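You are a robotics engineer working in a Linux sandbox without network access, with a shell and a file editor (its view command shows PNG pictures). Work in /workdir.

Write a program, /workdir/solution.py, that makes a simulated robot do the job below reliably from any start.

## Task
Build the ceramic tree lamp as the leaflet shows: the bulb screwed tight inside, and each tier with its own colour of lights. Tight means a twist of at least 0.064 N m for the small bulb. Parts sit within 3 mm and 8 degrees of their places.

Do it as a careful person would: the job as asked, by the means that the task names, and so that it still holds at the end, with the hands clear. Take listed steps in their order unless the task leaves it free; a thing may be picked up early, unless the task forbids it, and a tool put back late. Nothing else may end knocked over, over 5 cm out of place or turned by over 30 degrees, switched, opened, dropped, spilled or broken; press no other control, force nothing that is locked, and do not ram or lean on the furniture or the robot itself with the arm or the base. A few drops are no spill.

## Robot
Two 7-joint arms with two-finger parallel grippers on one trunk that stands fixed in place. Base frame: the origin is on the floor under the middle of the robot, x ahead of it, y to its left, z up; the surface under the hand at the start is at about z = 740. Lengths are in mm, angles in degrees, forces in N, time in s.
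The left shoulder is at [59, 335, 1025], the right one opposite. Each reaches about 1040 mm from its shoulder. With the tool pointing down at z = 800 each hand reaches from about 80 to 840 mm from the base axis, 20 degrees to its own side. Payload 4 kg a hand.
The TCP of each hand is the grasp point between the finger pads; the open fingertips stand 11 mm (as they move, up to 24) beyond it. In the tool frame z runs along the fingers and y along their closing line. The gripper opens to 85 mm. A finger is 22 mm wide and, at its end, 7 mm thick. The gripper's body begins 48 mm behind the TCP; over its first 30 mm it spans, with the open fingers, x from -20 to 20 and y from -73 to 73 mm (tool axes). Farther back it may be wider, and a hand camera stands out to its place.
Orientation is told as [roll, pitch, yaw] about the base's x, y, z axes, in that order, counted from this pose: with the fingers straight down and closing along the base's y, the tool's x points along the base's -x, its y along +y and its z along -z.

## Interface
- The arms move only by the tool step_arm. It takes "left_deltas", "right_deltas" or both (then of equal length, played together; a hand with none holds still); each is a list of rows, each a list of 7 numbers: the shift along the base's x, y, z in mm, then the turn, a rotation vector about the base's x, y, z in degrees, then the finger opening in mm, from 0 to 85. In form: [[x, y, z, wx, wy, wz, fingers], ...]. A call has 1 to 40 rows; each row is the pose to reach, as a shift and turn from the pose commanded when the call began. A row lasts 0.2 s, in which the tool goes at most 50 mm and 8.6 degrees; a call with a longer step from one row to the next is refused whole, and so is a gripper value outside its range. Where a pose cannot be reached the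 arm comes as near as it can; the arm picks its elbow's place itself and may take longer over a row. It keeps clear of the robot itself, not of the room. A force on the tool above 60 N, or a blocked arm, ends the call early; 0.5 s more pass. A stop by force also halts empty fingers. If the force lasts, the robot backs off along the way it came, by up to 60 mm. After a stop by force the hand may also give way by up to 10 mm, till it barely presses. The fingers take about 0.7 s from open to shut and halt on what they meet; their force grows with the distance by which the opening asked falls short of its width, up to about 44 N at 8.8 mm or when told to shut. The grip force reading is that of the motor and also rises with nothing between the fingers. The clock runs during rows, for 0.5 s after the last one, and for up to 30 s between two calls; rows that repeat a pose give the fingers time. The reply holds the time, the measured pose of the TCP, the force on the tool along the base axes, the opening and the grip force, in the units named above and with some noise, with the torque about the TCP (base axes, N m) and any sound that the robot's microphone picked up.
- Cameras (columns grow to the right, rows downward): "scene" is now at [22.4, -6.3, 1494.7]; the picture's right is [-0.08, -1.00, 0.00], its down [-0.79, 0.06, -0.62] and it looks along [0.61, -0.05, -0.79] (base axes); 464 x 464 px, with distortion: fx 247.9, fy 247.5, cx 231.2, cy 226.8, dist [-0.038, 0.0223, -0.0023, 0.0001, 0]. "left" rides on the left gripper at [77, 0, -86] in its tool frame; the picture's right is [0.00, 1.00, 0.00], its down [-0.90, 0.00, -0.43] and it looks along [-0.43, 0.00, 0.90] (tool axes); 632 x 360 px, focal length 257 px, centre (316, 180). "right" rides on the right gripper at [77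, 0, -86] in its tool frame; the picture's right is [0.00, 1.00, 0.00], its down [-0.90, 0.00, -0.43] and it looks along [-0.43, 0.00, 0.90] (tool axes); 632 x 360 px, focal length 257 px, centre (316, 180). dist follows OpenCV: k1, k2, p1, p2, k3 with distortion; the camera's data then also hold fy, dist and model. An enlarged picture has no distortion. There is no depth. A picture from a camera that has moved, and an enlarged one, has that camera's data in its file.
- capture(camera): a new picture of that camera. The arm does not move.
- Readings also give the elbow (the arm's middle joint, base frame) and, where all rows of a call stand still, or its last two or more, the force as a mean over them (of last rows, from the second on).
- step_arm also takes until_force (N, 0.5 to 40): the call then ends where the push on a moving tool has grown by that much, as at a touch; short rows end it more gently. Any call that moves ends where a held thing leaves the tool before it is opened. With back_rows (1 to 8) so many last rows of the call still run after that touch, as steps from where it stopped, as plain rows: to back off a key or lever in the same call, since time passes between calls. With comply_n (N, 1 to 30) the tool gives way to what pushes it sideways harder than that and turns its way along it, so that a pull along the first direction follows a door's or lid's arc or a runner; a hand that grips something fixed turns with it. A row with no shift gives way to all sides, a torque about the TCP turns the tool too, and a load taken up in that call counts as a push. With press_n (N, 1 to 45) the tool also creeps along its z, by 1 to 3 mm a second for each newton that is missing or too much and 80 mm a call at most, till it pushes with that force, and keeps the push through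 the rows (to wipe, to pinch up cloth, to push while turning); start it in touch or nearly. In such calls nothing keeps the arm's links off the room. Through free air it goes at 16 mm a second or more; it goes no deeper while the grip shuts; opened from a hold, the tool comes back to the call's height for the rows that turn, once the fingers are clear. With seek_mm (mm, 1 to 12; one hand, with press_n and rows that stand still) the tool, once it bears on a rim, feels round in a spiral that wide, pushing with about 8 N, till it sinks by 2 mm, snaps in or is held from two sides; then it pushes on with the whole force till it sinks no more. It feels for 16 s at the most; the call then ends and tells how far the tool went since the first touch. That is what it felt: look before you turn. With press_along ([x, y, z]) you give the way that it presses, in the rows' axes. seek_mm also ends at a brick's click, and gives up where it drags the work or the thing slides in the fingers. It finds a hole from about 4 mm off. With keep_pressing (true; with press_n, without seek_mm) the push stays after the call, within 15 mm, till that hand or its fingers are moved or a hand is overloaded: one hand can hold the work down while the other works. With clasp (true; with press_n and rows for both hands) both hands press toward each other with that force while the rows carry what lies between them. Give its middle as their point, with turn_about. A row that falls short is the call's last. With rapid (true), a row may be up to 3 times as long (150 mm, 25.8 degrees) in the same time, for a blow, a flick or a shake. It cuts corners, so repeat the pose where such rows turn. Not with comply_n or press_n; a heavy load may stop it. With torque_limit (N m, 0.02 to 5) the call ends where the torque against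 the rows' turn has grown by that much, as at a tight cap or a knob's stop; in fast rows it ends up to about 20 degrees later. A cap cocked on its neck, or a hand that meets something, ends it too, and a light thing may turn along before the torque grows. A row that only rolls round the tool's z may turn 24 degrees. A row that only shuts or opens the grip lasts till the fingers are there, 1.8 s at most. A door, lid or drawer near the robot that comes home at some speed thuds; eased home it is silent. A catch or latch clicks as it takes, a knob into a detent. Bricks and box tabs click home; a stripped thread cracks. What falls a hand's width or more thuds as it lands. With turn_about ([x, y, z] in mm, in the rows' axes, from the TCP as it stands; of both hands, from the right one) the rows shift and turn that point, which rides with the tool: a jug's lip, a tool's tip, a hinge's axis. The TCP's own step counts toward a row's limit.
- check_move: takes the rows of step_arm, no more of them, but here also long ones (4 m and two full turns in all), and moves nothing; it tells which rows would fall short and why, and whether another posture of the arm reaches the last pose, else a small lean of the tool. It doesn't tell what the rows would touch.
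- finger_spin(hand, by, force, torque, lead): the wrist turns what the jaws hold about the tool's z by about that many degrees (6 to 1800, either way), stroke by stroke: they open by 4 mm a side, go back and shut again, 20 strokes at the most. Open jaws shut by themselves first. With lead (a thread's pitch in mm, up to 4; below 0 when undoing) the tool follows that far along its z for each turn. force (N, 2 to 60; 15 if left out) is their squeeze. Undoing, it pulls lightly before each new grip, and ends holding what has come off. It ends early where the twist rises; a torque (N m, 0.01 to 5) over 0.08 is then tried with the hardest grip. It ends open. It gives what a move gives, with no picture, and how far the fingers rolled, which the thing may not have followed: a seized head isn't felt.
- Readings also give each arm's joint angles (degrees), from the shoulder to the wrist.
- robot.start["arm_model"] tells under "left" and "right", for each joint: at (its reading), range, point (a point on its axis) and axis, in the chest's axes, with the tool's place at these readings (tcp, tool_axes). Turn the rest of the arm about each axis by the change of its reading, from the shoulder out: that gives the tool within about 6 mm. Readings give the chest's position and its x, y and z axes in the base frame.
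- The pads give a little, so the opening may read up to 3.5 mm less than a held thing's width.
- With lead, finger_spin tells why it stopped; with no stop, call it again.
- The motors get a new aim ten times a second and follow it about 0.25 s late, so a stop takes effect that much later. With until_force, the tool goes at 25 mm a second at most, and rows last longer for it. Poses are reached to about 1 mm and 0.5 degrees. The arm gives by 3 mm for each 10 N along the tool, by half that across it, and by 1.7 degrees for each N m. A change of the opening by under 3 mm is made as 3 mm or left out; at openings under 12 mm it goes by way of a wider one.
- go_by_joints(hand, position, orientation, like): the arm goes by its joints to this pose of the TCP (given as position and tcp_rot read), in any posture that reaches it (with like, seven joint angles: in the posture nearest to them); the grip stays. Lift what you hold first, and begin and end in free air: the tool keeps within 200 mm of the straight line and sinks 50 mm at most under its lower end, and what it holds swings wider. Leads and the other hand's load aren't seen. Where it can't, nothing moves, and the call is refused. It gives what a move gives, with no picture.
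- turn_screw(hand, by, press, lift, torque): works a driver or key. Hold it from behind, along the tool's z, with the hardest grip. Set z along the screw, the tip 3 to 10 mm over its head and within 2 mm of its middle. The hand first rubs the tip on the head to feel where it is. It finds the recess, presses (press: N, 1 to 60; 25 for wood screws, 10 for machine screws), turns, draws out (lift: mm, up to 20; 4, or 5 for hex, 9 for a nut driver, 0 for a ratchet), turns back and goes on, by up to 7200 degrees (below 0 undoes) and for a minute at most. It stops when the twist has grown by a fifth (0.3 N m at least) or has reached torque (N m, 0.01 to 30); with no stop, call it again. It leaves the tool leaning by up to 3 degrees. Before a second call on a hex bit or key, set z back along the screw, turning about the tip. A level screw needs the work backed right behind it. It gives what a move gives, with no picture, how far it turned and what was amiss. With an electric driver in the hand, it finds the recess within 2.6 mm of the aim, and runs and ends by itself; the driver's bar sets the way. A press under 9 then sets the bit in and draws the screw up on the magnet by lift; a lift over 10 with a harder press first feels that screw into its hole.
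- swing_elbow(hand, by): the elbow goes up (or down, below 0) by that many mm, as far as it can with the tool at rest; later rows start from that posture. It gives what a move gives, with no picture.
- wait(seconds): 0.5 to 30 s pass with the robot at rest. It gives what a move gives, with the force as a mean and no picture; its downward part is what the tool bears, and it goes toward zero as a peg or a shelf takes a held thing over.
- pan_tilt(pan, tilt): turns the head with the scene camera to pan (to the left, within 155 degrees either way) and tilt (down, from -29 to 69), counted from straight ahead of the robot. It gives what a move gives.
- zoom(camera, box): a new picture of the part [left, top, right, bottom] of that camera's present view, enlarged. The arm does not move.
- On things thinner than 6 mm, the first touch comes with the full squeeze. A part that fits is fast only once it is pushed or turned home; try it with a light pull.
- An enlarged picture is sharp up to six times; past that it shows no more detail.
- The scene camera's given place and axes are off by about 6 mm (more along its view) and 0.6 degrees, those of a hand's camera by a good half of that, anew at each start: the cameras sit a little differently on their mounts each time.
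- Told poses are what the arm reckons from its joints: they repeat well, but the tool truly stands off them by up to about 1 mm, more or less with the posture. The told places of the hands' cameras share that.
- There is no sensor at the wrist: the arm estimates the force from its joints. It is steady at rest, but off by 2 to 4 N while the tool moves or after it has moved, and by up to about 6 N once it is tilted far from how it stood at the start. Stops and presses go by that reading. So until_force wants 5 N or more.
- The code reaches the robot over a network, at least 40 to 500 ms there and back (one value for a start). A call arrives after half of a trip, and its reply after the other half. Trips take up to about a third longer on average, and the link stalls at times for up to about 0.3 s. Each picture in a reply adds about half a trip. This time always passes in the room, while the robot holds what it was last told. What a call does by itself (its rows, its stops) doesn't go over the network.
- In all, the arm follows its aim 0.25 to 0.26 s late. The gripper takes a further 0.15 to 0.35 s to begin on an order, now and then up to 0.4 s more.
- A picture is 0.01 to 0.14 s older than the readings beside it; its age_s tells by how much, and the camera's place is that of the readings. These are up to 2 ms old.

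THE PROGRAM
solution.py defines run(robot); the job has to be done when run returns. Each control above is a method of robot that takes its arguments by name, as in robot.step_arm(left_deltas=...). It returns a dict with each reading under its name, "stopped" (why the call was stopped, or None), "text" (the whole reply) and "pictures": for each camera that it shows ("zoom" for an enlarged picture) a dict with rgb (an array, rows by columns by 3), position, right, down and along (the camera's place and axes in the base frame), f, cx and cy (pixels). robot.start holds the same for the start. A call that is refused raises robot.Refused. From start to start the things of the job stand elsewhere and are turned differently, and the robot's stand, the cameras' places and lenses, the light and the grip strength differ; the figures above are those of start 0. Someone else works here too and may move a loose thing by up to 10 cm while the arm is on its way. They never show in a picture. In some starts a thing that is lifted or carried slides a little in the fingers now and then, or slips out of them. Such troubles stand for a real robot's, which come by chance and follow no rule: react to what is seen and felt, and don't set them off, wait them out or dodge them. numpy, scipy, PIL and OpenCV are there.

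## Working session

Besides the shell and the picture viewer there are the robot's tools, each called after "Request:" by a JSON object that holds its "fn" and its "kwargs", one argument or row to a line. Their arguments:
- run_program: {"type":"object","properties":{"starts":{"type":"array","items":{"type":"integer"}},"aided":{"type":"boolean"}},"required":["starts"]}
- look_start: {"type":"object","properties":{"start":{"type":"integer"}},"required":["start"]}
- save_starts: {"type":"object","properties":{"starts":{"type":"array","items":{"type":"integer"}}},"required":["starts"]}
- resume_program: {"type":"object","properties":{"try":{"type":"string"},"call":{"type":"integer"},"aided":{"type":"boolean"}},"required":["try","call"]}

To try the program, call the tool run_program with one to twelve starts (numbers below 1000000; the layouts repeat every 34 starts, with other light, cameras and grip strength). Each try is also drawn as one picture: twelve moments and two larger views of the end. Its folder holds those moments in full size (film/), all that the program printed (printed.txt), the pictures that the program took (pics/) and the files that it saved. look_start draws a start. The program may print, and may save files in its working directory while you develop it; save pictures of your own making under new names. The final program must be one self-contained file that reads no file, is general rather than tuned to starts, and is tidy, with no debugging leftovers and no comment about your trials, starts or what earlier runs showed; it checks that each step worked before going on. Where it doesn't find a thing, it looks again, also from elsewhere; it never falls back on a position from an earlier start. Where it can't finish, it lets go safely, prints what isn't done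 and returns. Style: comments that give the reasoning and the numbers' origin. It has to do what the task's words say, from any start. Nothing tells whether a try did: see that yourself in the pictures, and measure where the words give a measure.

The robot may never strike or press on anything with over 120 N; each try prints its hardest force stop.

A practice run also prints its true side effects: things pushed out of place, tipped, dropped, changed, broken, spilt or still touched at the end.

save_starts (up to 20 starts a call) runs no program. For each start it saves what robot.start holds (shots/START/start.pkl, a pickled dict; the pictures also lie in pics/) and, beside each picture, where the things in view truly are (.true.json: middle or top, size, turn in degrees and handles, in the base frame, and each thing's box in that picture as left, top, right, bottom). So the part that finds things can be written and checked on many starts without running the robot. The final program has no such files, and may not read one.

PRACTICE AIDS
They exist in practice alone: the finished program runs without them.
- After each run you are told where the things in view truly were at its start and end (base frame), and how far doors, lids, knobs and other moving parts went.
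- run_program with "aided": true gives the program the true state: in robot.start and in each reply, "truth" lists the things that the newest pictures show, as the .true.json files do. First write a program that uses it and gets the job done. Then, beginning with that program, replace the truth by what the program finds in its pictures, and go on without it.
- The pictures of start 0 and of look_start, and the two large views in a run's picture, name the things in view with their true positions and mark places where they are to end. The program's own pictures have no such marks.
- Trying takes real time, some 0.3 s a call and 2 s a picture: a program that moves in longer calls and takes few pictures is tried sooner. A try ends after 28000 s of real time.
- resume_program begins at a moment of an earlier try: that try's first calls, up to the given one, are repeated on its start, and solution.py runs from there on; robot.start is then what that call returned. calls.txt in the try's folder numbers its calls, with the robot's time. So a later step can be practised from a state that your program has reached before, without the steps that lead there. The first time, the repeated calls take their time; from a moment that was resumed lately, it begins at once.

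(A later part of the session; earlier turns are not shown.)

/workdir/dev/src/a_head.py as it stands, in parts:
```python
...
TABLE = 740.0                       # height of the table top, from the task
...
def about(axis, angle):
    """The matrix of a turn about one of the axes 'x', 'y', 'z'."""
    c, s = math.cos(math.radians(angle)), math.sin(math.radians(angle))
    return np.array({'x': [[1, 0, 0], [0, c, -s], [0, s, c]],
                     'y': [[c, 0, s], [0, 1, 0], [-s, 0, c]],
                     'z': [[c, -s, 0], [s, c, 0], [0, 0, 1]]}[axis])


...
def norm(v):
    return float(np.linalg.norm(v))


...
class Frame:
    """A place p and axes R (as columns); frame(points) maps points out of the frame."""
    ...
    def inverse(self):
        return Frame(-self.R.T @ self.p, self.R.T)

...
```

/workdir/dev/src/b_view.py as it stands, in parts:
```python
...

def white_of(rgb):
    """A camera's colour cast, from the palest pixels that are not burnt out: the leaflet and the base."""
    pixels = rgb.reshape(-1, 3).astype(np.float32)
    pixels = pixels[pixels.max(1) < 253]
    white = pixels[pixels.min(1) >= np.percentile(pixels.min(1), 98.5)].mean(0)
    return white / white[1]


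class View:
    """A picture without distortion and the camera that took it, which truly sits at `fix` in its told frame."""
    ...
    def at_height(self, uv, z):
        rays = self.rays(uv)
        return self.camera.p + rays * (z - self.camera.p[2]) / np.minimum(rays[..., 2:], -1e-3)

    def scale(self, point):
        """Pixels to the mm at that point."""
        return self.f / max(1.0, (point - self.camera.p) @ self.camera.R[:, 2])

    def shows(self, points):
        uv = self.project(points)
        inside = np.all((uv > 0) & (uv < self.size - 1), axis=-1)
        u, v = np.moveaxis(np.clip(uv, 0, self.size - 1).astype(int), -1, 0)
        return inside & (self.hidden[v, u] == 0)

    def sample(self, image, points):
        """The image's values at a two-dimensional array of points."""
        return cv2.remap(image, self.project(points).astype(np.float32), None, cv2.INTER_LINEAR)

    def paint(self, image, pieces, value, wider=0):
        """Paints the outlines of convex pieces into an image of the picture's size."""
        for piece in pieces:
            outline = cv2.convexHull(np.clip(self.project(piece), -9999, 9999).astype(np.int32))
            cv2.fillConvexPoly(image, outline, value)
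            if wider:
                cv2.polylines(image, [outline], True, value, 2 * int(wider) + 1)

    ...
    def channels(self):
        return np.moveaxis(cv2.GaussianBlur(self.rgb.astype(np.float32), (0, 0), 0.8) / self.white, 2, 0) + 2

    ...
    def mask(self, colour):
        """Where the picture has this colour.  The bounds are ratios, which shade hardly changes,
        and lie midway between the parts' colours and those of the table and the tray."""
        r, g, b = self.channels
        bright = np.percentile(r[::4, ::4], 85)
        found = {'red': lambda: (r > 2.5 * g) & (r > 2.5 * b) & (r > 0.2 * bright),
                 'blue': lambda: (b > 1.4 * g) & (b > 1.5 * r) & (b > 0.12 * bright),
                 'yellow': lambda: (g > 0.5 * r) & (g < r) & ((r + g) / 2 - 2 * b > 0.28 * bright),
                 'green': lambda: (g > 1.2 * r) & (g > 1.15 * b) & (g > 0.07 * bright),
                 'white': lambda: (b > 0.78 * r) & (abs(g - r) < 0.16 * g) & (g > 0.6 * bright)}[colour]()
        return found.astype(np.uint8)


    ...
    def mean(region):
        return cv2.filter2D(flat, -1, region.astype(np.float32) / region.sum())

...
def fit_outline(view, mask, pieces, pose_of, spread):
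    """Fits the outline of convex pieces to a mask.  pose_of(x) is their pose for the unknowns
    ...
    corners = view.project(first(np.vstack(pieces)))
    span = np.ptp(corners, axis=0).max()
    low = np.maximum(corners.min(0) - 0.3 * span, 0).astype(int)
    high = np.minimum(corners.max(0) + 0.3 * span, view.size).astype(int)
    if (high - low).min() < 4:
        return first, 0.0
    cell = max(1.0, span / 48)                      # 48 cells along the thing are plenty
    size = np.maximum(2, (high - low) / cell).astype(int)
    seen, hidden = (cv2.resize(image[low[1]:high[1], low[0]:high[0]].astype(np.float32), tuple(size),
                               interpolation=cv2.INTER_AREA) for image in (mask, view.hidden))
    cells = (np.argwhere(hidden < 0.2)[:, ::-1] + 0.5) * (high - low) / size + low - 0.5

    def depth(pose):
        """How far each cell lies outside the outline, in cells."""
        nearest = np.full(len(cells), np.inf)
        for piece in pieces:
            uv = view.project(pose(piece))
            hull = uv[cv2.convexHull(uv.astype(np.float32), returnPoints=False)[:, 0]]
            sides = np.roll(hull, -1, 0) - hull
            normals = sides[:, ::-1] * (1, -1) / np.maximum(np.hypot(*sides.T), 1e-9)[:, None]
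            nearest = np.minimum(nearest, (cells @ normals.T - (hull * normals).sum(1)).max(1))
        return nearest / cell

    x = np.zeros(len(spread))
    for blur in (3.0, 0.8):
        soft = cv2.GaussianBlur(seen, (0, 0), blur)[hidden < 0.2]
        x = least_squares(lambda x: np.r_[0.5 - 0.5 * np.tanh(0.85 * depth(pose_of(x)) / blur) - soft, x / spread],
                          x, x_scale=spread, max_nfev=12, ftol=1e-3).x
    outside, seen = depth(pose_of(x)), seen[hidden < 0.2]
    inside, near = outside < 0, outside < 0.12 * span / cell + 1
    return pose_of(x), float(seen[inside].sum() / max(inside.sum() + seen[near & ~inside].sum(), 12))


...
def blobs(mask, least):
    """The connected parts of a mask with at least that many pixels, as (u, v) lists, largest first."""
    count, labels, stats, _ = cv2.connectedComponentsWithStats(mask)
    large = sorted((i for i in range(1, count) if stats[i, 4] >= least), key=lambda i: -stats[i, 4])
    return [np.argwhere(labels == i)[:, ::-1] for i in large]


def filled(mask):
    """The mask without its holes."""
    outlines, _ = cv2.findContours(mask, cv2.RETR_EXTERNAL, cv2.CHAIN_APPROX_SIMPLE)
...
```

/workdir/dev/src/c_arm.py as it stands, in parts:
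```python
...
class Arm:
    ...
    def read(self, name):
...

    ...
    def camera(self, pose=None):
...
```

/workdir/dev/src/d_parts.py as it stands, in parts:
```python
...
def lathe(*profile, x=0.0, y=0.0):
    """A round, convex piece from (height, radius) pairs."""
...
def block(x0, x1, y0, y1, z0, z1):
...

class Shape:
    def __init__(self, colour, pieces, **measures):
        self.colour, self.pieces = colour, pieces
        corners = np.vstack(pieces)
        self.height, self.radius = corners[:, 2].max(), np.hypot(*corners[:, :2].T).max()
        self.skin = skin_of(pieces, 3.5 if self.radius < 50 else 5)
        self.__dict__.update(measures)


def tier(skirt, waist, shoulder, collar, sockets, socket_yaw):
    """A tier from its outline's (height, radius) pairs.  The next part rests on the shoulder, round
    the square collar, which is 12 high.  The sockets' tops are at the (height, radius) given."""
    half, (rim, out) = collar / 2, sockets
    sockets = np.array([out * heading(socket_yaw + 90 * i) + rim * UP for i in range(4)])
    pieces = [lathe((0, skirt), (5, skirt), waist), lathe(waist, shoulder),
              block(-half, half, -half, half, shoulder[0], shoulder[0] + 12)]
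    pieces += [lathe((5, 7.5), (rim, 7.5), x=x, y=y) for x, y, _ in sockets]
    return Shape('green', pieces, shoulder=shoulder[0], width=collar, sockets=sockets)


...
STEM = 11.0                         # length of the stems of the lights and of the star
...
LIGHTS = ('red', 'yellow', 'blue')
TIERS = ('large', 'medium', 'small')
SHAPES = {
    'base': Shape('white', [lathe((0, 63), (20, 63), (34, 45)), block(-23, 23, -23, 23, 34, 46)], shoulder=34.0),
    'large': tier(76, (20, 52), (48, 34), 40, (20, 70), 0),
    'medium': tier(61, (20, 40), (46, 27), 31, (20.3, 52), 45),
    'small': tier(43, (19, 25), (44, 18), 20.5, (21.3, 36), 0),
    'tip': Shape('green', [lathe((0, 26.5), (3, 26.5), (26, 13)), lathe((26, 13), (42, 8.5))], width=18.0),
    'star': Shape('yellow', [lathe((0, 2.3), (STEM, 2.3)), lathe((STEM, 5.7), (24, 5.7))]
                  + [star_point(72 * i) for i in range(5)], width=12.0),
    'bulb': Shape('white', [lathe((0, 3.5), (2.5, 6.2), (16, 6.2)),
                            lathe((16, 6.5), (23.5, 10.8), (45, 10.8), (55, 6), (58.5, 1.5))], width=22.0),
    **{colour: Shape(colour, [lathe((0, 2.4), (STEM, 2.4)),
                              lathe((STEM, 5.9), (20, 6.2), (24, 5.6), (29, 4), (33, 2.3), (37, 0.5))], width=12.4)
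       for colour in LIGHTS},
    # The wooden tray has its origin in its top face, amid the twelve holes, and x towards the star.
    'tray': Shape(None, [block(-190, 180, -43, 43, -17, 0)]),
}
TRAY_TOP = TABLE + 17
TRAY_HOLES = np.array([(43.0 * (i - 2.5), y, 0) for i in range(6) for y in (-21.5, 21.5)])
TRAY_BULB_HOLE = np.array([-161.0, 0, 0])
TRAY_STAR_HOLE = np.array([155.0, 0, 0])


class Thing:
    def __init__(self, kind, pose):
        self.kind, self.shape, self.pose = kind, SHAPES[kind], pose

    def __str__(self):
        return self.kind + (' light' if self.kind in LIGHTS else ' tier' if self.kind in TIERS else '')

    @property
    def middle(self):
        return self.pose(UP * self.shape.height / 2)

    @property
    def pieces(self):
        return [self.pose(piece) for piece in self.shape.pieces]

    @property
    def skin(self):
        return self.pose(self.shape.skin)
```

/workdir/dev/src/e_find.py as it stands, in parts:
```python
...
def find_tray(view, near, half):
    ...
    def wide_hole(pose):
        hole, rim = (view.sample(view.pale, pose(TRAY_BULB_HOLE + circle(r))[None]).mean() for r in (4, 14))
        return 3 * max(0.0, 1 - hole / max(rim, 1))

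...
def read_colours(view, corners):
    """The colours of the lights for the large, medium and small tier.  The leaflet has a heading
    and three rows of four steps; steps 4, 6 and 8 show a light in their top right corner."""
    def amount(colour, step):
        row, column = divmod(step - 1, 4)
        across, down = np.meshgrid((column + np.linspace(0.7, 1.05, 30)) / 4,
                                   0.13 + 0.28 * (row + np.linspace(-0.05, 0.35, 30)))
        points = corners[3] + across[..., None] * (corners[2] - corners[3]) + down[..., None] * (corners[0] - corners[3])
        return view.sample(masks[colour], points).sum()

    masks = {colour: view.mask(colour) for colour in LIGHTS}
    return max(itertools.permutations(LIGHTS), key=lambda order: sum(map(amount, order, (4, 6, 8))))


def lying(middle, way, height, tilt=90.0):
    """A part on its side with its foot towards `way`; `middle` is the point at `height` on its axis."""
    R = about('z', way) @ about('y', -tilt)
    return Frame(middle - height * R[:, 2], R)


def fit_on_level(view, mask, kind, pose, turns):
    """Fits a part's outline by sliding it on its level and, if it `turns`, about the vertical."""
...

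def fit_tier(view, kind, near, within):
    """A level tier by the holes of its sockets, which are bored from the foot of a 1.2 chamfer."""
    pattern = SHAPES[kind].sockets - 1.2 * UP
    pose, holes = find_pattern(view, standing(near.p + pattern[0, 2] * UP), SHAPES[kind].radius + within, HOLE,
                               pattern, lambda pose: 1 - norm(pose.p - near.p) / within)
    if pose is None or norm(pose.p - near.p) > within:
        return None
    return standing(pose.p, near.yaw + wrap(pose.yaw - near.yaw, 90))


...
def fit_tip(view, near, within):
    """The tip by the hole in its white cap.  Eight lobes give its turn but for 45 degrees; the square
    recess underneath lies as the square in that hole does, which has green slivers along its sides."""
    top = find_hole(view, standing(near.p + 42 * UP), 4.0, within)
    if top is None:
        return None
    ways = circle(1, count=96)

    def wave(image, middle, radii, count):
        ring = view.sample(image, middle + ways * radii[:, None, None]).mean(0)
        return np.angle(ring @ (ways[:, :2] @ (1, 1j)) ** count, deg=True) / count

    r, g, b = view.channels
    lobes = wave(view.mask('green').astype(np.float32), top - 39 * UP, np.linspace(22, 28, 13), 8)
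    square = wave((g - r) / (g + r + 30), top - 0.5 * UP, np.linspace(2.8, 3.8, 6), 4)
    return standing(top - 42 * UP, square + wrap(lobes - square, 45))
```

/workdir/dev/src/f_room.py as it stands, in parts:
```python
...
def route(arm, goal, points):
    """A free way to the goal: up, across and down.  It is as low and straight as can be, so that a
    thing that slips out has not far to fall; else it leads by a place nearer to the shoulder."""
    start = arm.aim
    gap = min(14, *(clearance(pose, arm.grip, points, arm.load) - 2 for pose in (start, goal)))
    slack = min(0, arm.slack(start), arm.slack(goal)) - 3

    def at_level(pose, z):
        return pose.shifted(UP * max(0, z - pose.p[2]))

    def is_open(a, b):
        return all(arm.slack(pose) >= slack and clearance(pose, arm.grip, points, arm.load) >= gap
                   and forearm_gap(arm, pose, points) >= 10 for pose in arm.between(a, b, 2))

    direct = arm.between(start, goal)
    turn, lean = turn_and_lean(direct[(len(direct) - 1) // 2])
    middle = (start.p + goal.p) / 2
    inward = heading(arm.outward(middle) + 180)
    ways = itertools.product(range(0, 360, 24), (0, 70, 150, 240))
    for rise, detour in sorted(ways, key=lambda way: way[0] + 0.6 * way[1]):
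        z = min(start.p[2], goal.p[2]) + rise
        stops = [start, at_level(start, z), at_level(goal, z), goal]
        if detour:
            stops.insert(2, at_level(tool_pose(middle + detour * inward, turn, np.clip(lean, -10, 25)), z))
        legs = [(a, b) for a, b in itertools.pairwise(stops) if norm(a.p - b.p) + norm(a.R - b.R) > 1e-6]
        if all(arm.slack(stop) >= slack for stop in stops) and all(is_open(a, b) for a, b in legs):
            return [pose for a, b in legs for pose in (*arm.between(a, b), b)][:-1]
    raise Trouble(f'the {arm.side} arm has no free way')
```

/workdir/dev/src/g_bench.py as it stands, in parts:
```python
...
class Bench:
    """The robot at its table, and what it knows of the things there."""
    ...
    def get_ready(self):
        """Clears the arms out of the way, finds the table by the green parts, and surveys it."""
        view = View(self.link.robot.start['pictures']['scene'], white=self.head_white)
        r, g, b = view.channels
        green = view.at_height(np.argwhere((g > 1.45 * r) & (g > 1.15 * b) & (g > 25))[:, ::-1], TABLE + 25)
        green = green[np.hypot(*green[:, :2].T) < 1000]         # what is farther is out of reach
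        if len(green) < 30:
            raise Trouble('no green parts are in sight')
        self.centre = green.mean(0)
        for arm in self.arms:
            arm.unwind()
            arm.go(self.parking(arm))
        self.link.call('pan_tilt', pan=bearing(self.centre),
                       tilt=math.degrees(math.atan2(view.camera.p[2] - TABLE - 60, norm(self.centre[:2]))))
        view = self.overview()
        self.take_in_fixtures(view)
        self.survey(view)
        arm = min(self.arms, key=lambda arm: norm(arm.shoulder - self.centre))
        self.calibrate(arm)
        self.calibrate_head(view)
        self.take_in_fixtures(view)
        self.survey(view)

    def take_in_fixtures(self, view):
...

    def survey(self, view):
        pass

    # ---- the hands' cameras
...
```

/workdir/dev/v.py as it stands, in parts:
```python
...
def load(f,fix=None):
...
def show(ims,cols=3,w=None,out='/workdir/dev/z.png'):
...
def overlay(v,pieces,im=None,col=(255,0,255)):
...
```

View /workdir/dev/z.png

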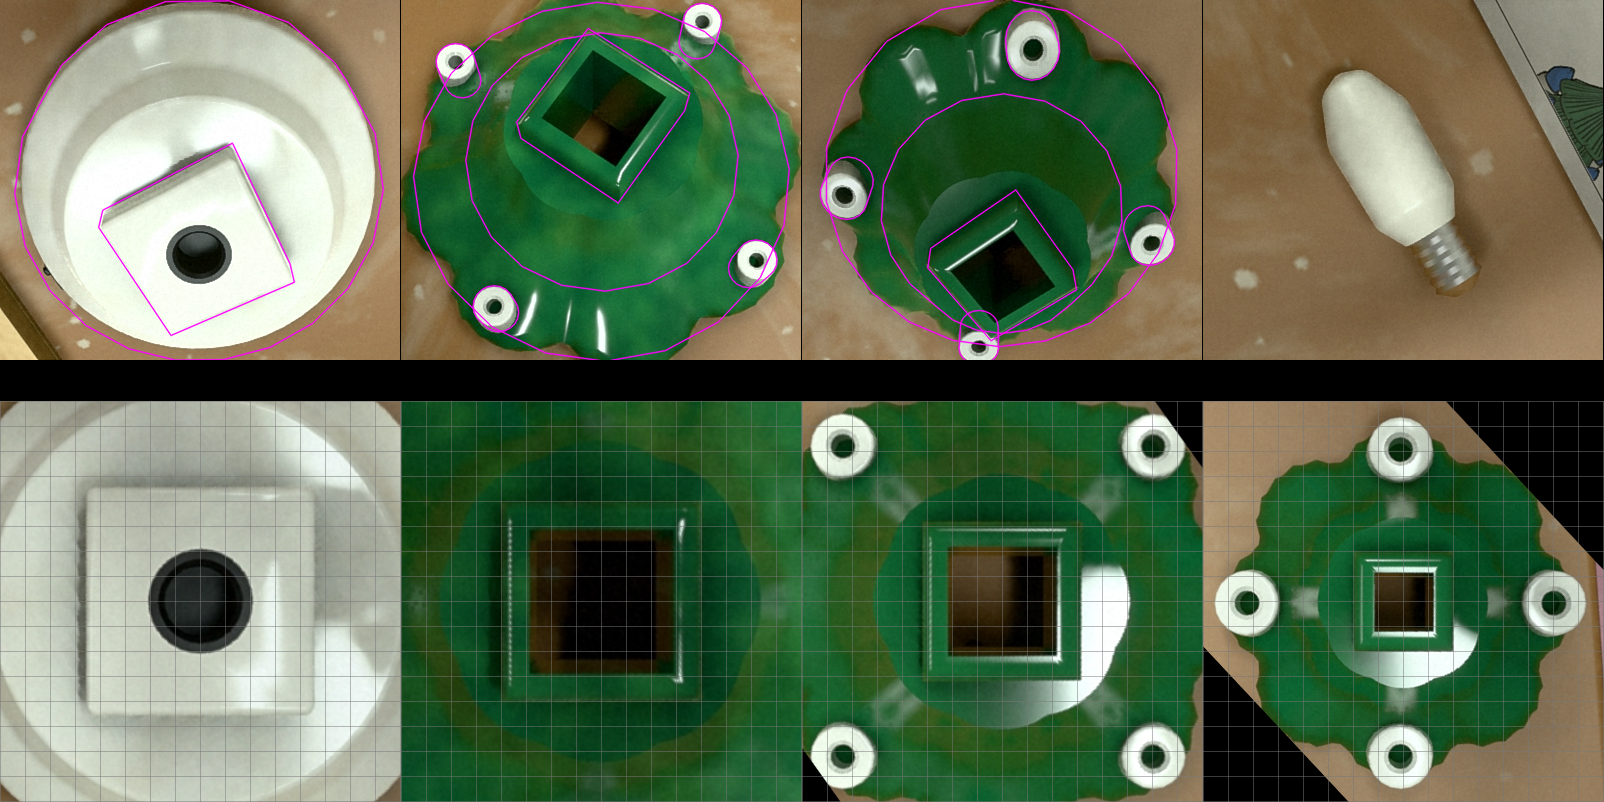

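View /workdir/dev/z2.png

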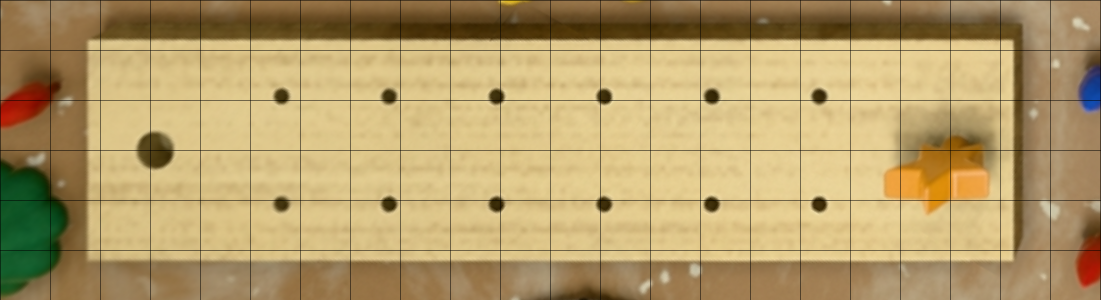

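```bash
cd /workdir
python3 - <<'E'
p='/workdir/dev/src/d_parts.py'; s=open(p).read()
s=s.replace("lathe((0, 63), (20, 63), (34, 45))","lathe((0, 61), (20, 60.5), (34, 46))").replace("20.5, (21.3, 36)","20, (21.3, 36)")
s=s.replace("block(-190, 180, -43, 43, -17, 0)","block(-185, 185, -44, 44, -18, 0)").replace("TRAY_TOP = TABLE + 17","TRAY_TOP = TABLE + 18").replace("[-161.0, 0, 0]","[-158.0, 0, 0]").replace("[155.0, 0, 0]","[158.0, 0, 0]")
s=s.replace("shoulder=shoulder[0], width=collar, sockets=sockets)","shoulder=shoulder[0], sockets=sockets,\n                 width=collar, grip=shoulder[0] + 9, depths=(7, 5, 3), sides=4)")
s=s.replace("lathe((26, 13), (42, 8.5))], width=18.0)","lathe((26, 13), (42, 8.5))],\n                 width=24.0, grip=34, depths=(4,), sides=8)")
s=s.replace("for i in range(5)], width=12.0)","for i in range(5)], width=12.0, grip=34, depths=(8, 4), sides=2)")
s=s.replace("(58.5, 1.5))], width=22.0)","(58.5, 1.5))],\n                  width=21.6, grip=35, depths=(8, 6, 4, 2), sides=24)")
s=s.replace("(37, 0.5))], width=12.4)","(37, 0.5))],\n                     width=12.4, grip=19, depths=(5.5, 3.5, 2), sides=24)")
s=s.replace("class Shape:\n",'''class Shape:
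    """A part's colour and convex pieces.  It is held where it is `width` wide, at the height `grip`
    on its axis, with the fingertips one of `depths` beyond that point, from any of so many `sides`."""

''')
s=s.replace("class Thing:","STOCK = {kind: 4 if kind in LIGHTS else 1 for kind in SHAPES if kind != 'tray'}\n\n\nclass Thing:").replace("0, 0])\n\n\nSTOCK","0, 0])\nSTOCK")
open(p,'w').write(s)

p='/workdir/dev/src/b_view.py'; s=open(p).read()
s=s.replace("def white_of(rgb):","UNKNOWN = 2                         # in a mask: neither the colour nor its absence can be seen here\n\n\ndef white_of(rgb):")
s=s.replace('''    seen, hidden = (cv2.resize(image[low[1]:high[1], low[0]:high[0]].astype(np.float32), tuple(size),
                               interpolation=cv2.INTER_AREA) for image in (mask, view.hidden))
''','''    seen, hidden = (cv2.resize((mask[low[1]:high[1], low[0]:high[0]] == value).astype(np.float32), tuple(size),
                               interpolation=cv2.INTER_AREA) for value in (1, UNKNOWN))
''')
s=s.replace('''        soft = cv2.GaussianBlur(seen, (0, 0), blur)[hidden < 0.2]
''','''        soft = cv2.GaussianBlur(seen, (0, 0), blur) / (cv2.GaussianBlur(1 - hidden, (0, 0), blur) + 1e-3)
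        soft = soft[hidden < 0.2]
''')
s=s.replace('''    x = np.zeros(len(spread))
    for blur''','''    if len(cells) < 20:
        return first, 0.0
    x = np.zeros(len(spread))
    for blur''')
s=s.replace('''        return found.astype(np.uint8)
''','''        return np.where(self.hidden, UNKNOWN, found).astype(np.uint8)
''')
open(p,'w').write(s)

p='/workdir/dev/src/e_find.py'; s=open(p).read()
s=s.replace('''        return 3 * max(0.0, 1 - hole / max(rim, 1))''','''        return 3 * max(0.0, 1 - hole / max(rim, 1)) * view.shows(pose(TRAY_BULB_HOLE))''')
s=s.replace("view.mask('green').astype(np.float32), top","(view.mask('green') == 1).astype(np.float32), top")
a=s.index("def lying("); b=s.index("def fit_tier(")
s=s[:a]+'''def fit_on_level(view, mask, thing):
    """Fits a part's outline by sliding and turning it on its level.  Returns the part and the overlap."""
    pose, pivot = thing.pose, thing.middle
    turns = thing.kind == 'star' or pose.tilt > 20
    pieces = thing.shape.pieces[:3] if thing.kind in TIERS else thing.shape.pieces
    if thing.kind in ('star', 'bulb', *LIGHTS) and pose.tilt < 20 and pose.p[2] > TABLE + 4:
        pieces = pieces[1:]                             # its stem or thread is in a hole

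    def pose_of(x):
        R = about('z', x[2] if turns else 0)
        return Frame(pivot + (x[0], x[1], 0) + R @ (pose.p - pivot), R @ pose.R)

    pose, overlap = fit_outline(view, mask, pieces, pose_of, np.array([15.0, 15.0, 30.0][:3 if turns else 2]))
    return Thing(thing.kind, pose), overlap


def identify(view, mask, uv, kinds, tray):
    """Which of these kinds of part shows at a pixel, and how it rests on the table or the tray.
    Returns the part and how well its outline overlaps the mask."""
    def resting(kind, R, level):
        shape = SHAPES[kind]
        foot = level - (np.vstack(shape.pieces) @ R[2]).min()
        offset = R[:, 2] * shape.height * (0.6 if kind in ('star', *LIGHTS) else 0.4 if kind in TIERS else 0.5)
        return Thing(kind, Frame(view.at_height(uv, foot + offset[2]) - offset, R))

    def trial(kind, R):
        thing = resting(kind, R, TABLE)
        over_tray = resting(kind, R, TRAY_TOP - STEM * (thing.pose.tilt < 20))
        if kind in ('star', 'bulb', *LIGHTS) and np.all(np.abs(tray.inverse()(over_tray.middle)[:2]) < (185, 40)):
            thing = over_tray
        return fit_on_level(view, mask, thing)

    upright = [trial(kind, about('z', tray.yaw * (kind == 'star'))) for kind in kinds if kind != 'bulb']
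    thing, overlap = max(upright, key=lambda fit: fit[1], default=(None, 0.0))
    if overlap < 0.85:
        fallen = [trial(kind, about('z', way) @ SHAPES[kind].fallen) for kind in kinds
                  if hasattr(SHAPES[kind], 'fallen') for way in range(0, 360, 60)]
        other, better = max(fallen, key=lambda fit: fit[1], default=(None, 0.0))
        if better > overlap + 0.08:
            return other, better
    return thing, overlap


'''+s[b:]
s+='''

def fit_exactly(view, thing, within):
    """The pose of an upright base, tier or tip by its holes, or None; other parts keep their pose."""
    if thing.kind in TIERS:
        return fit_tier(view, thing.kind, thing.pose, within)
    if thing.kind in ('base', 'tip') and thing.pose.tilt < 20:
        return (fit_base if thing.kind == 'base' else fit_tip)(view, thing.pose, within)
    return thing.pose
'''
open(p,'w').write(s)

p='/workdir/dev/src/d_parts.py'; s=open(p).read()
s=s.replace("depths=(8, 4), sides=2)","depths=(8, 4), sides=2,\n                  fallen=about('x', 90))").replace("depths=(8, 6, 4, 2), sides=24)","depths=(8, 6, 4, 2), sides=24, fallen=about('y', -90))").replace("depths=(5.5, 3.5, 2), sides=24)","depths=(5.5, 3.5, 2), sides=24, fallen=about('y', -90))")
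s=s.replace('''from any of so many `sides`."""''','''from any of so many `sides`.
    `fallen` is how it is turned when it lies on its side."""''')
open(p,'w').write(s)

p='/workdir/dev/src/g_bench.py'; s=open(p).read()
s=s.replace('''    def survey(self, view):
        pass
''','''    def mask_for(self, view, colour, thing=None):
        """The colour's mask, unknown where the leaflet, other known parts of that
        colour, or parts in front of the thing may be what the picture shows."""
        mask = view.mask(colour)
        if colour == 'green':           # glints and the white sockets belong to the green parts
            closed = cv2.morphologyEx(np.uint8(mask == 1), cv2.MORPH_CLOSE, np.ones((5, 5), np.uint8))
            mask[(filled(closed) > 0) & (mask == 0)] = 1
        view.paint(mask, [self.leaflet], UNKNOWN, wider=6 * view.scale(self.leaflet.mean(0)))
        for other in (*self.loose, *self.tree):
            if other is thing or (other.middle - view.camera.p) @ view.camera.R[:, 2] < 40:
                continue
            alike = other.shape.colour == colour or (colour == 'white' and other.shape.colour == 'green')
            if alike or (thing and norm(other.middle - view.camera.p) < norm(thing.middle - view.camera.p)):
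                cover = np.zeros_like(mask)
                view.paint(cover, other.pieces, 1, wider=3 * alike * view.scale(other.middle))
                mask[(cover > 0) & (alike | (mask == 0))] = UNKNOWN
        return mask

    def is_gone(self, view, thing):
        """Whether the picture plainly shows that the thing is not where it was."""
        outline = np.zeros_like(view.hidden)
        view.paint(outline, thing.pieces, 1)
        if not outline.any() or view.shows(thing.skin).mean() < 0.6:
            return False
        seen = self.mask_for(view, thing.shape.colour, thing)[outline > 0]
        return np.mean(seen == 0) > 0.45

    def survey(self, view):
        """Brings the list of loose parts up to date with a picture.  Parts that are not where they
        were are struck off, and patches of colour that no known part explains are looked into."""
        self.loose = [thing for thing in self.loose if not self.is_gone(view, thing)]
        fresh = []
        for colour in ('green', 'white', *LIGHTS):
            kinds = [kind for kind in STOCK if SHAPES[kind].colour == colour and self.due(kind)]
            mask, found = self.mask_for(view, colour), []
            least = {'green': 700, 'white': 350}.get(colour, 70) * view.scale(self.tray.pose.p) ** 2 * (view.f > 0)
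            for blob in blobs(np.uint8(mask == 1), 20) if kinds else ():
                middle = view.at_height(blob.mean(0), TABLE + 20)
                area = len(blob) / view.scale(middle) ** 2
                x, y, _ = self.tray.pose.inverse()(middle)
                if {'green': 700, 'white': 350}.get(colour, 70) < area < 25000 and abs(x) < 450 and -200 < y < 380:
                    fitting = [kind for kind in kinds if 0.3 < area / (SHAPES[kind].radius * SHAPES[kind].height) < 7]
                    thing, overlap = identify(view, mask, blob.mean(0), fitting, self.tray.pose)
                    if overlap > 0.6 and view.shows(thing.skin).mean() > 0.7:
                        found.append((overlap, thing))
            for overlap, thing in sorted(found, key=lambda fit: -fit[0]):
                thing.pose = fit_exactly(view, thing, 15) or thing.pose
                same = [other for other in self.loose if other.kind == thing.kind]
                if len(same) >= self.due(thing.kind):
                    # One too many: it has been moved here from a place out of view.
                    unseen = [other for other in same if other not in fresh and not view.shows(other.middle)]
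                    if not unseen or overlap < 0.75:
                        continue
                    self.loose.remove(min(unseen, key=lambda other: norm(other.middle - thing.middle)))
                self.loose.append(thing)
                fresh.append(thing)
                thing.overlap = overlap

    def due(self, kind):
        """How many parts of this kind must lie about."""
        return STOCK[kind] - sum(t.kind == kind for t in (*self.tree, *(arm.load for arm in self.arms if arm.load)))
''')
s=s.replace("            least = {'green': 700, 'white': 350}.get(colour, 70) * view.scale(self.tray.pose.p) ** 2 * (view.f > 0)\n","")
s=s.replace('''        self.take_in_fixtures(view)
        self.survey(view)

    def take''','''        self.take_in_fixtures(view)
        self.loose = []
        self.survey(view)

    def take''')
open(p,'w').write(s)
p='/workdir/dev/src/f_room.py'; s=open(p).read()
s=s.replace("(0, 70, 150, 240))","(0, 70, -70, 150, -150, 240))").replace("0.6 * way[1])","0.6 * abs(way[1]))").replace("else it leads by a place nearer to the shoulder","else it bends towards the shoulder or away")
open(p,'w').write(s)
E
cat >> dev/v.py <<'E'
def offline(view,white=None):
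    B=Bench.__new__(Bench); B.loose=[];B.tree=[];B.arms=[]; B.centre=view.at_height(view.size/2,790); view.white=white_of(view.rgb) if white is None else white; B.take_in_fixtures(view); return B
E
cat > dev/t5.py <<'E'
from v import *
import time
ims=[]
for s in (0,2,3,9,11,33,49,56):
    v=View(pickle.load(open(f'runs/012_start{s}/over.pkl','rb'))); t=time.time()
    B=offline(v); B.survey(v)
    print(s,B.colours,round(time.time()-t,1),len(B.loose),' '.join(f'{t.kind[:3]}{t.overlap*100:.0f}'+('L' if t.pose.tilt>20 else '')+('T' if t.pose.tilt<20 and t.pose.p[2]>743 else '') for t in B.loose))
    im=v.rgb.copy()
    for t in B.loose+[B.tray]: overlay(v,t.pieces,im)
    ims.append(im[350:1150,50:1250])
show([ims[0],ims[6]],2,900)
E
python3 dev/t5.py
```

```text
0 ('red', 'yellow', 'blue') 4.6 19 lar91 med86 tip86 sma78 bul92L bas91 red93 red91 red91 red86 yel92 yel92 yel87 yel87 sta78T blu91 blu91 blu90 blu88T
2 ('blue', 'yellow', 'red') 4.8 19 lar93 med88 tip84 sma77 bul90L bas90 red92 red91 red86 red85 yel91 yel88 yel88 yel87 sta77T blu89 blu88 blu85 blu85
3 ('red', 'yellow', 'blue') 4.6 19 lar90 med88 tip85 sma79 bas92 bul91L red93 red93 red88 red87 yel91 yel91 yel90 yel83 sta78T blu93 blu91 blu88 blu83T
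9 ('red', 'yellow', 'blue') 5.1 18 lar94 med87 sma79 bas91 bul88L red88 red86 red81 red79 yel93 yel93 yel92 yel88 sta70T blu92 blu88 blu82 blu82
11 ('red', 'yellow', 'blue') 5.3 19 lar93 med88 tip84 sma79 bas91 bul80L red92 red91 red90 red74 yel93 yel91 yel91 yel84 sta65T blu91 blu90 blu85 blu84
33 ('red', 'yellow', 'blue') 4.3 19 lar92 med88 tip86 sma79 bas93 bul85L red94 red93 red87 red86 yel94 yel94 yel89 yel86 sta79T blu93 blu92 blu89 blu84
49 ('red', 'yellow', 'blue') 7.3 19 lar92 med86 tip85 sma79 bas92 bul85L red93 red92 red91 red89 yel94 yel87 yel86 sta83T yel80 blu92 blu92 blu90 blu88
56 ('red', 'yellow', 'blue') 5.8 17 lar90 med89 tip83 sma78 bas92 bul84L red89 red84 red82 yel93T yel91 yel89 yel86 blu89 blu85 blu85 blu81
```

```bash
cd /workdir; cat > dev/t6.py <<'E'
from v import *
ims=[]
for s,box in ((2,(150,650,550,1150)),(9,(450,950,100,700)),(56,(600,1100,600,1200))):
    v=View(pickle.load(open(f'runs/012_start{s}/over.pkl','rb'))); B=offline(v); B.survey(v); im=v.rgb.copy()
    for t in B.loose+[B.tray]: overlay(v,t.pieces,im)
    ims.append(im[box[0]:box[1],box[2]:box[3]])
show(ims,3)
E
python3 dev/t6.py
```

```text
(no output)
```

View /workdir/dev/z.png

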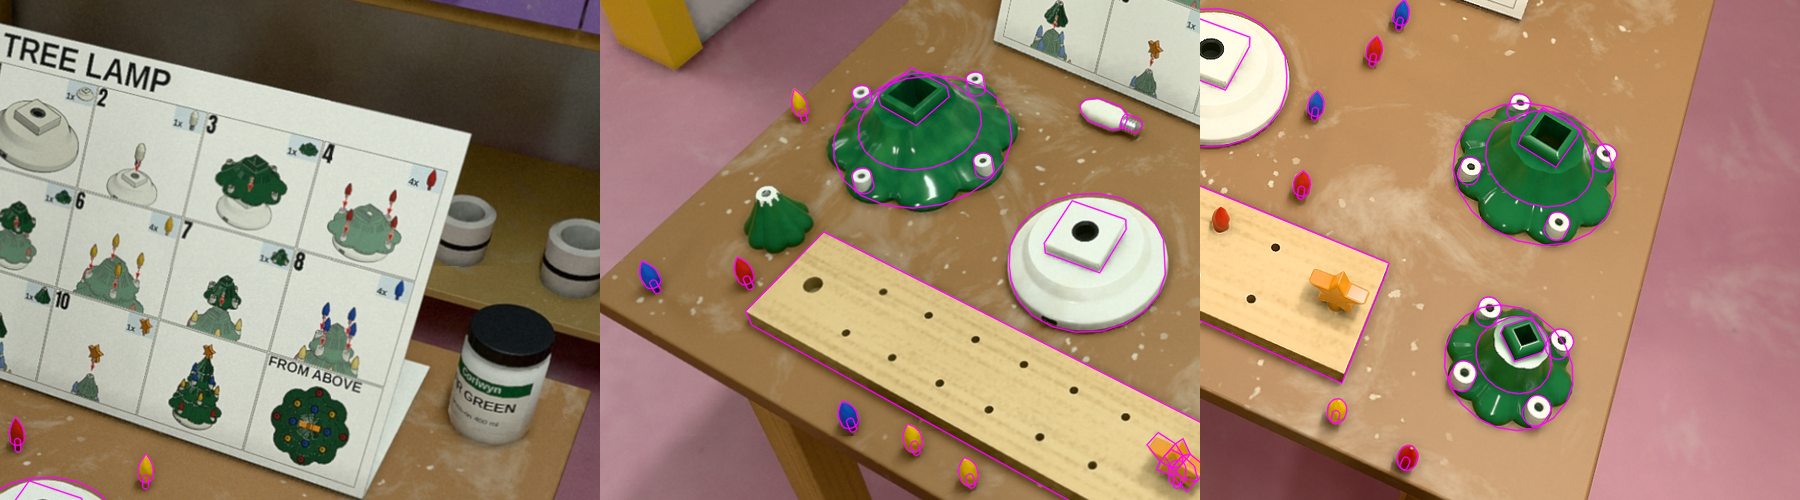

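```bash
cd /workdir; cat > dev/t6.py <<'E'
from v import *
ims=[]
v=View(pickle.load(open(f'runs/012_start2/over.pkl','rb'))); B=offline(v); c=B.leaflet
a,d=np.meshgrid(np.linspace(0,1,420),np.linspace(0,1,300)); P=c[3]+a[...,None]*(c[2]-c[3])+d[...,None]*(c[0]-c[3])
ims.append(v.sample(v.rgb,P)); ims.append(np.dstack([v.sample(v.mask(k)*255,P) for k in LIGHTS]))
v=View(pickle.load(open(f'runs/012_start9/over.pkl','rb'))); B=offline(v); m=B.mask_for(v,'green')
for b in blobs(np.uint8(m==1),500):
    mid=v.at_height(b.mean(0),760); print(mid,len(b)/v.scale(mid)**2,[(k,round(identify(v,m,b.mean(0),[k],B.tray.pose)[1],2)) for k in('large','medium','small','tip')])
v=View(pickle.load(open(f'runs/012_start56/over.pkl','rb'))); B=offline(v)
ims.append(cv2.resize(v.rgb[790:940,590:800],None,fx=2,fy=2)); ims.append(cv2.resize(np.dstack([v.mask(k)*255 for k in LIGHTS])[790:940,590:800],None,fx=2,fy=2))
print(v.white,v.channels[:,885,720],v.channels[:,897,756],v.channels[:,905,735],v.channels[:,820,621],v.channels[:,860,680],v.channels[:,790,760])
show(ims,4)
E
python3 dev/t6.py
```

```text
[748.75  -9.76 760.  ] 13242.661859968566 [('large', 0.93), ('medium', 0.67), ('small', 0.58), ('tip', 0.58)]
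[ 484.23 -252.45  760.  ] 8219.858553317565 [('large', 0.58), ('medium', 0.87), ('small', 0.63), ('tip', 0.58)]
[ 357.79 -298.62  760.  ] 4084.776941914028 [('large', 0.36), ('medium', 0.4), ('small', 0.79), ('tip', 0.66)]
[690.15 112.55 760.  ] 1731.13901849024 [('large', 0.94), ('medium', 0.43), ('small', 0.35), ('tip', 0.84)]
[ 640.31 -548.73  760.  ] 558.1806462380957 [('large', 0.03), ('medium', 0.06), ('small', 0.12), ('tip', 0.24)]
[1.01 1.   0.94] [247.68 165.    66.99] [253.77 219.29 194.31] [165.53  99.78  11.14] [199.71  53.62  15.71] [255.22 221.32 169.44] [214.14 180.2  149.81]
```

View /workdir/dev/z.png

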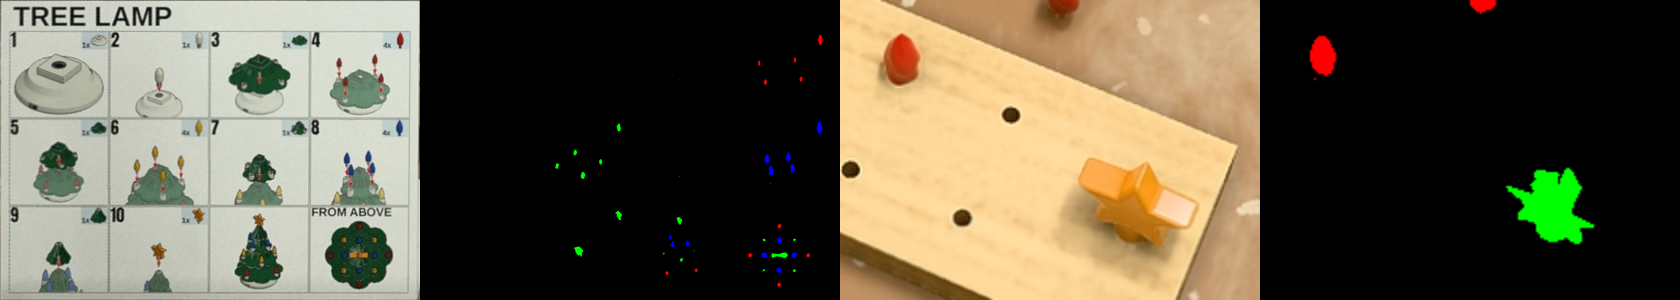

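```bash
cd /workdir; python3 - <<'E'
p='/workdir/dev/src/e_find.py'; s=open(p).read()
s=s.replace('''        across, down = np.meshgrid((column + np.linspace(0.7, 1.05, 30)) / 4,
                                   0.13 + 0.28 * (row + np.linspace(-0.05, 0.35, 30)))''','''        across, down = np.meshgrid(0.02 + 0.24 * (column + np.linspace(0.1, 0.98, 80)),
                                   0.105 + 0.29 * (row + np.linspace(0, 0.6, 50)))''')
s=s.replace("steps 4, 6 and 8 show a light in their top right corner.","steps 4, 6 and 8 show the new lights in their upper half.")
s=s.replace("        return view.sample(masks[colour], points).sum()","        return int(view.sample(masks[colour], points).sum())")
open(p,'w').write(s)
p='/workdir/dev/src/g_bench.py'; s=open(p).read()
s=s.replace('''                    thing, overlap = identify(view, mask, blob.mean(0), fitting, self.tray.pose)
                    if overlap > 0.6 and''','''                    alone = np.where(mask == UNKNOWN, mask, 0)
                    alone[blob[:, 1], blob[:, 0]] = 1
                    thing, overlap = identify(view, alone, blob.mean(0), fitting, self.tray.pose)
                    if overlap > 0.5 and''')
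open(p,'w').write(s)
E
python3 dev/t5.py
```

```text
0 ('red', 'yellow', 'blue') 4.3 19 lar91 med86 tip86 sma78 bul92L bas91 red93 red91 red91 red86 yel92 yel92 yel87 yel87 sta69T blu91 blu91 blu90 blu88T
2 ('red', 'yellow', 'blue') 4.5 19 lar93 med88 tip84 sma77 bul90L bas90 red92 red91 red86 red85 yel91 yel88 yel88 yel87 sta77T blu89 blu88 blu85 blu85
3 ('red', 'yellow', 'blue') 4.3 19 lar90 med88 tip85 sma79 bas92 bul91L red93 red93 red88 red87 yel91 yel91 yel90 yel83 sta78T blu93 blu91 blu88 blu83T
9 ('red', 'yellow', 'blue') 4.9 19 lar93 med87 tip84 sma78 bas91 bul88L red88 red86 red81 red79 yel93 yel93 yel92 yel88 sta65T blu92 blu88 blu82 blu82
11 ('red', 'yellow', 'blue') 4.9 19 lar93 med88 tip84 sma78 bas91 bul78L red92 red91 red90 red74 yel93 yel91 yel91 yel84 sta65T blu91 blu90 blu85 blu84
33 ('red', 'yellow', 'blue') 4.0 19 lar92 med88 tip86 sma79 bas93 bul85L red94 red93 red87 red86 yel94 yel94 yel89 yel86 sta79T blu93 blu92 blu89 blu84
49 ('red', 'yellow', 'blue') 6.6 19 lar92 med86 tip85 sma79 bas92 bul86L red93 red92 red91 red89 yel94 yel87 yel86 sta83T yel80 blu92 blu92 blu90 blu88
56 ('red', 'yellow', 'blue') 5.1 18 lar90 med89 tip83 sma77 bas92 bul84L red89 red84 red82 red58T yel93T yel91 yel89 yel86 blu89 blu85 blu85 blu81
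```

```bash
cd /workdir; cat > dev/t6.py <<'E'
from v import *
v=View(pickle.load(open(f'runs/012_start56/over.pkl','rb'))); B=offline(v); ims=[]
for c,ks in(('yellow',('star','yellow')),('red',('red',))):
  m=B.mask_for(v,c)
  for b in blobs(np.uint8(m==1),100):
    mid=v.at_height(b.mean(0),760)
    if abs(B.tray.pose.inverse()(mid)[1])<40 and abs(B.tray.pose.inverse()(mid)[0])<200:
        for k in ks:
            t,o=identify(v,m,b.mean(0),[k],B.tray.pose); print(k,len(b)/v.scale(mid)**2,o,B.tray.pose.inverse()(t.pose.p),t.pose.tilt,t.pose.yaw)
            u,w=b.mean(0).astype(int); im=v.rgb.copy(); im[m==1]=255; ims.append(cv2.resize(overlay(v,t.pieces,im)[w-45:w+45,u-45:u+45],None,fx=3,fy=3))
show(ims,4)
E
python3 dev/t6.py
```

```text
star 429.5801631190729 0.520442659171128 [161.42  -2.15 -11.  ] 0.0 -110.3931928049249
yellow 429.5801631190729 0.5560821484992101 [159.87   4.52 -11.  ] 0.0 0.0
star 170.55357745994223 0.3227386231355282 [-59.8  -26.75 -11.  ] 0.0 -136.13154616654688
yellow 170.55357745994223 0.9271137026239067 [-64.48 -21.54 -11.  ] 0.0 0.0
red 102.04587128962203 0.5825825825825826 [ 64.    23.27 -11.  ] 0.0 0.0
```

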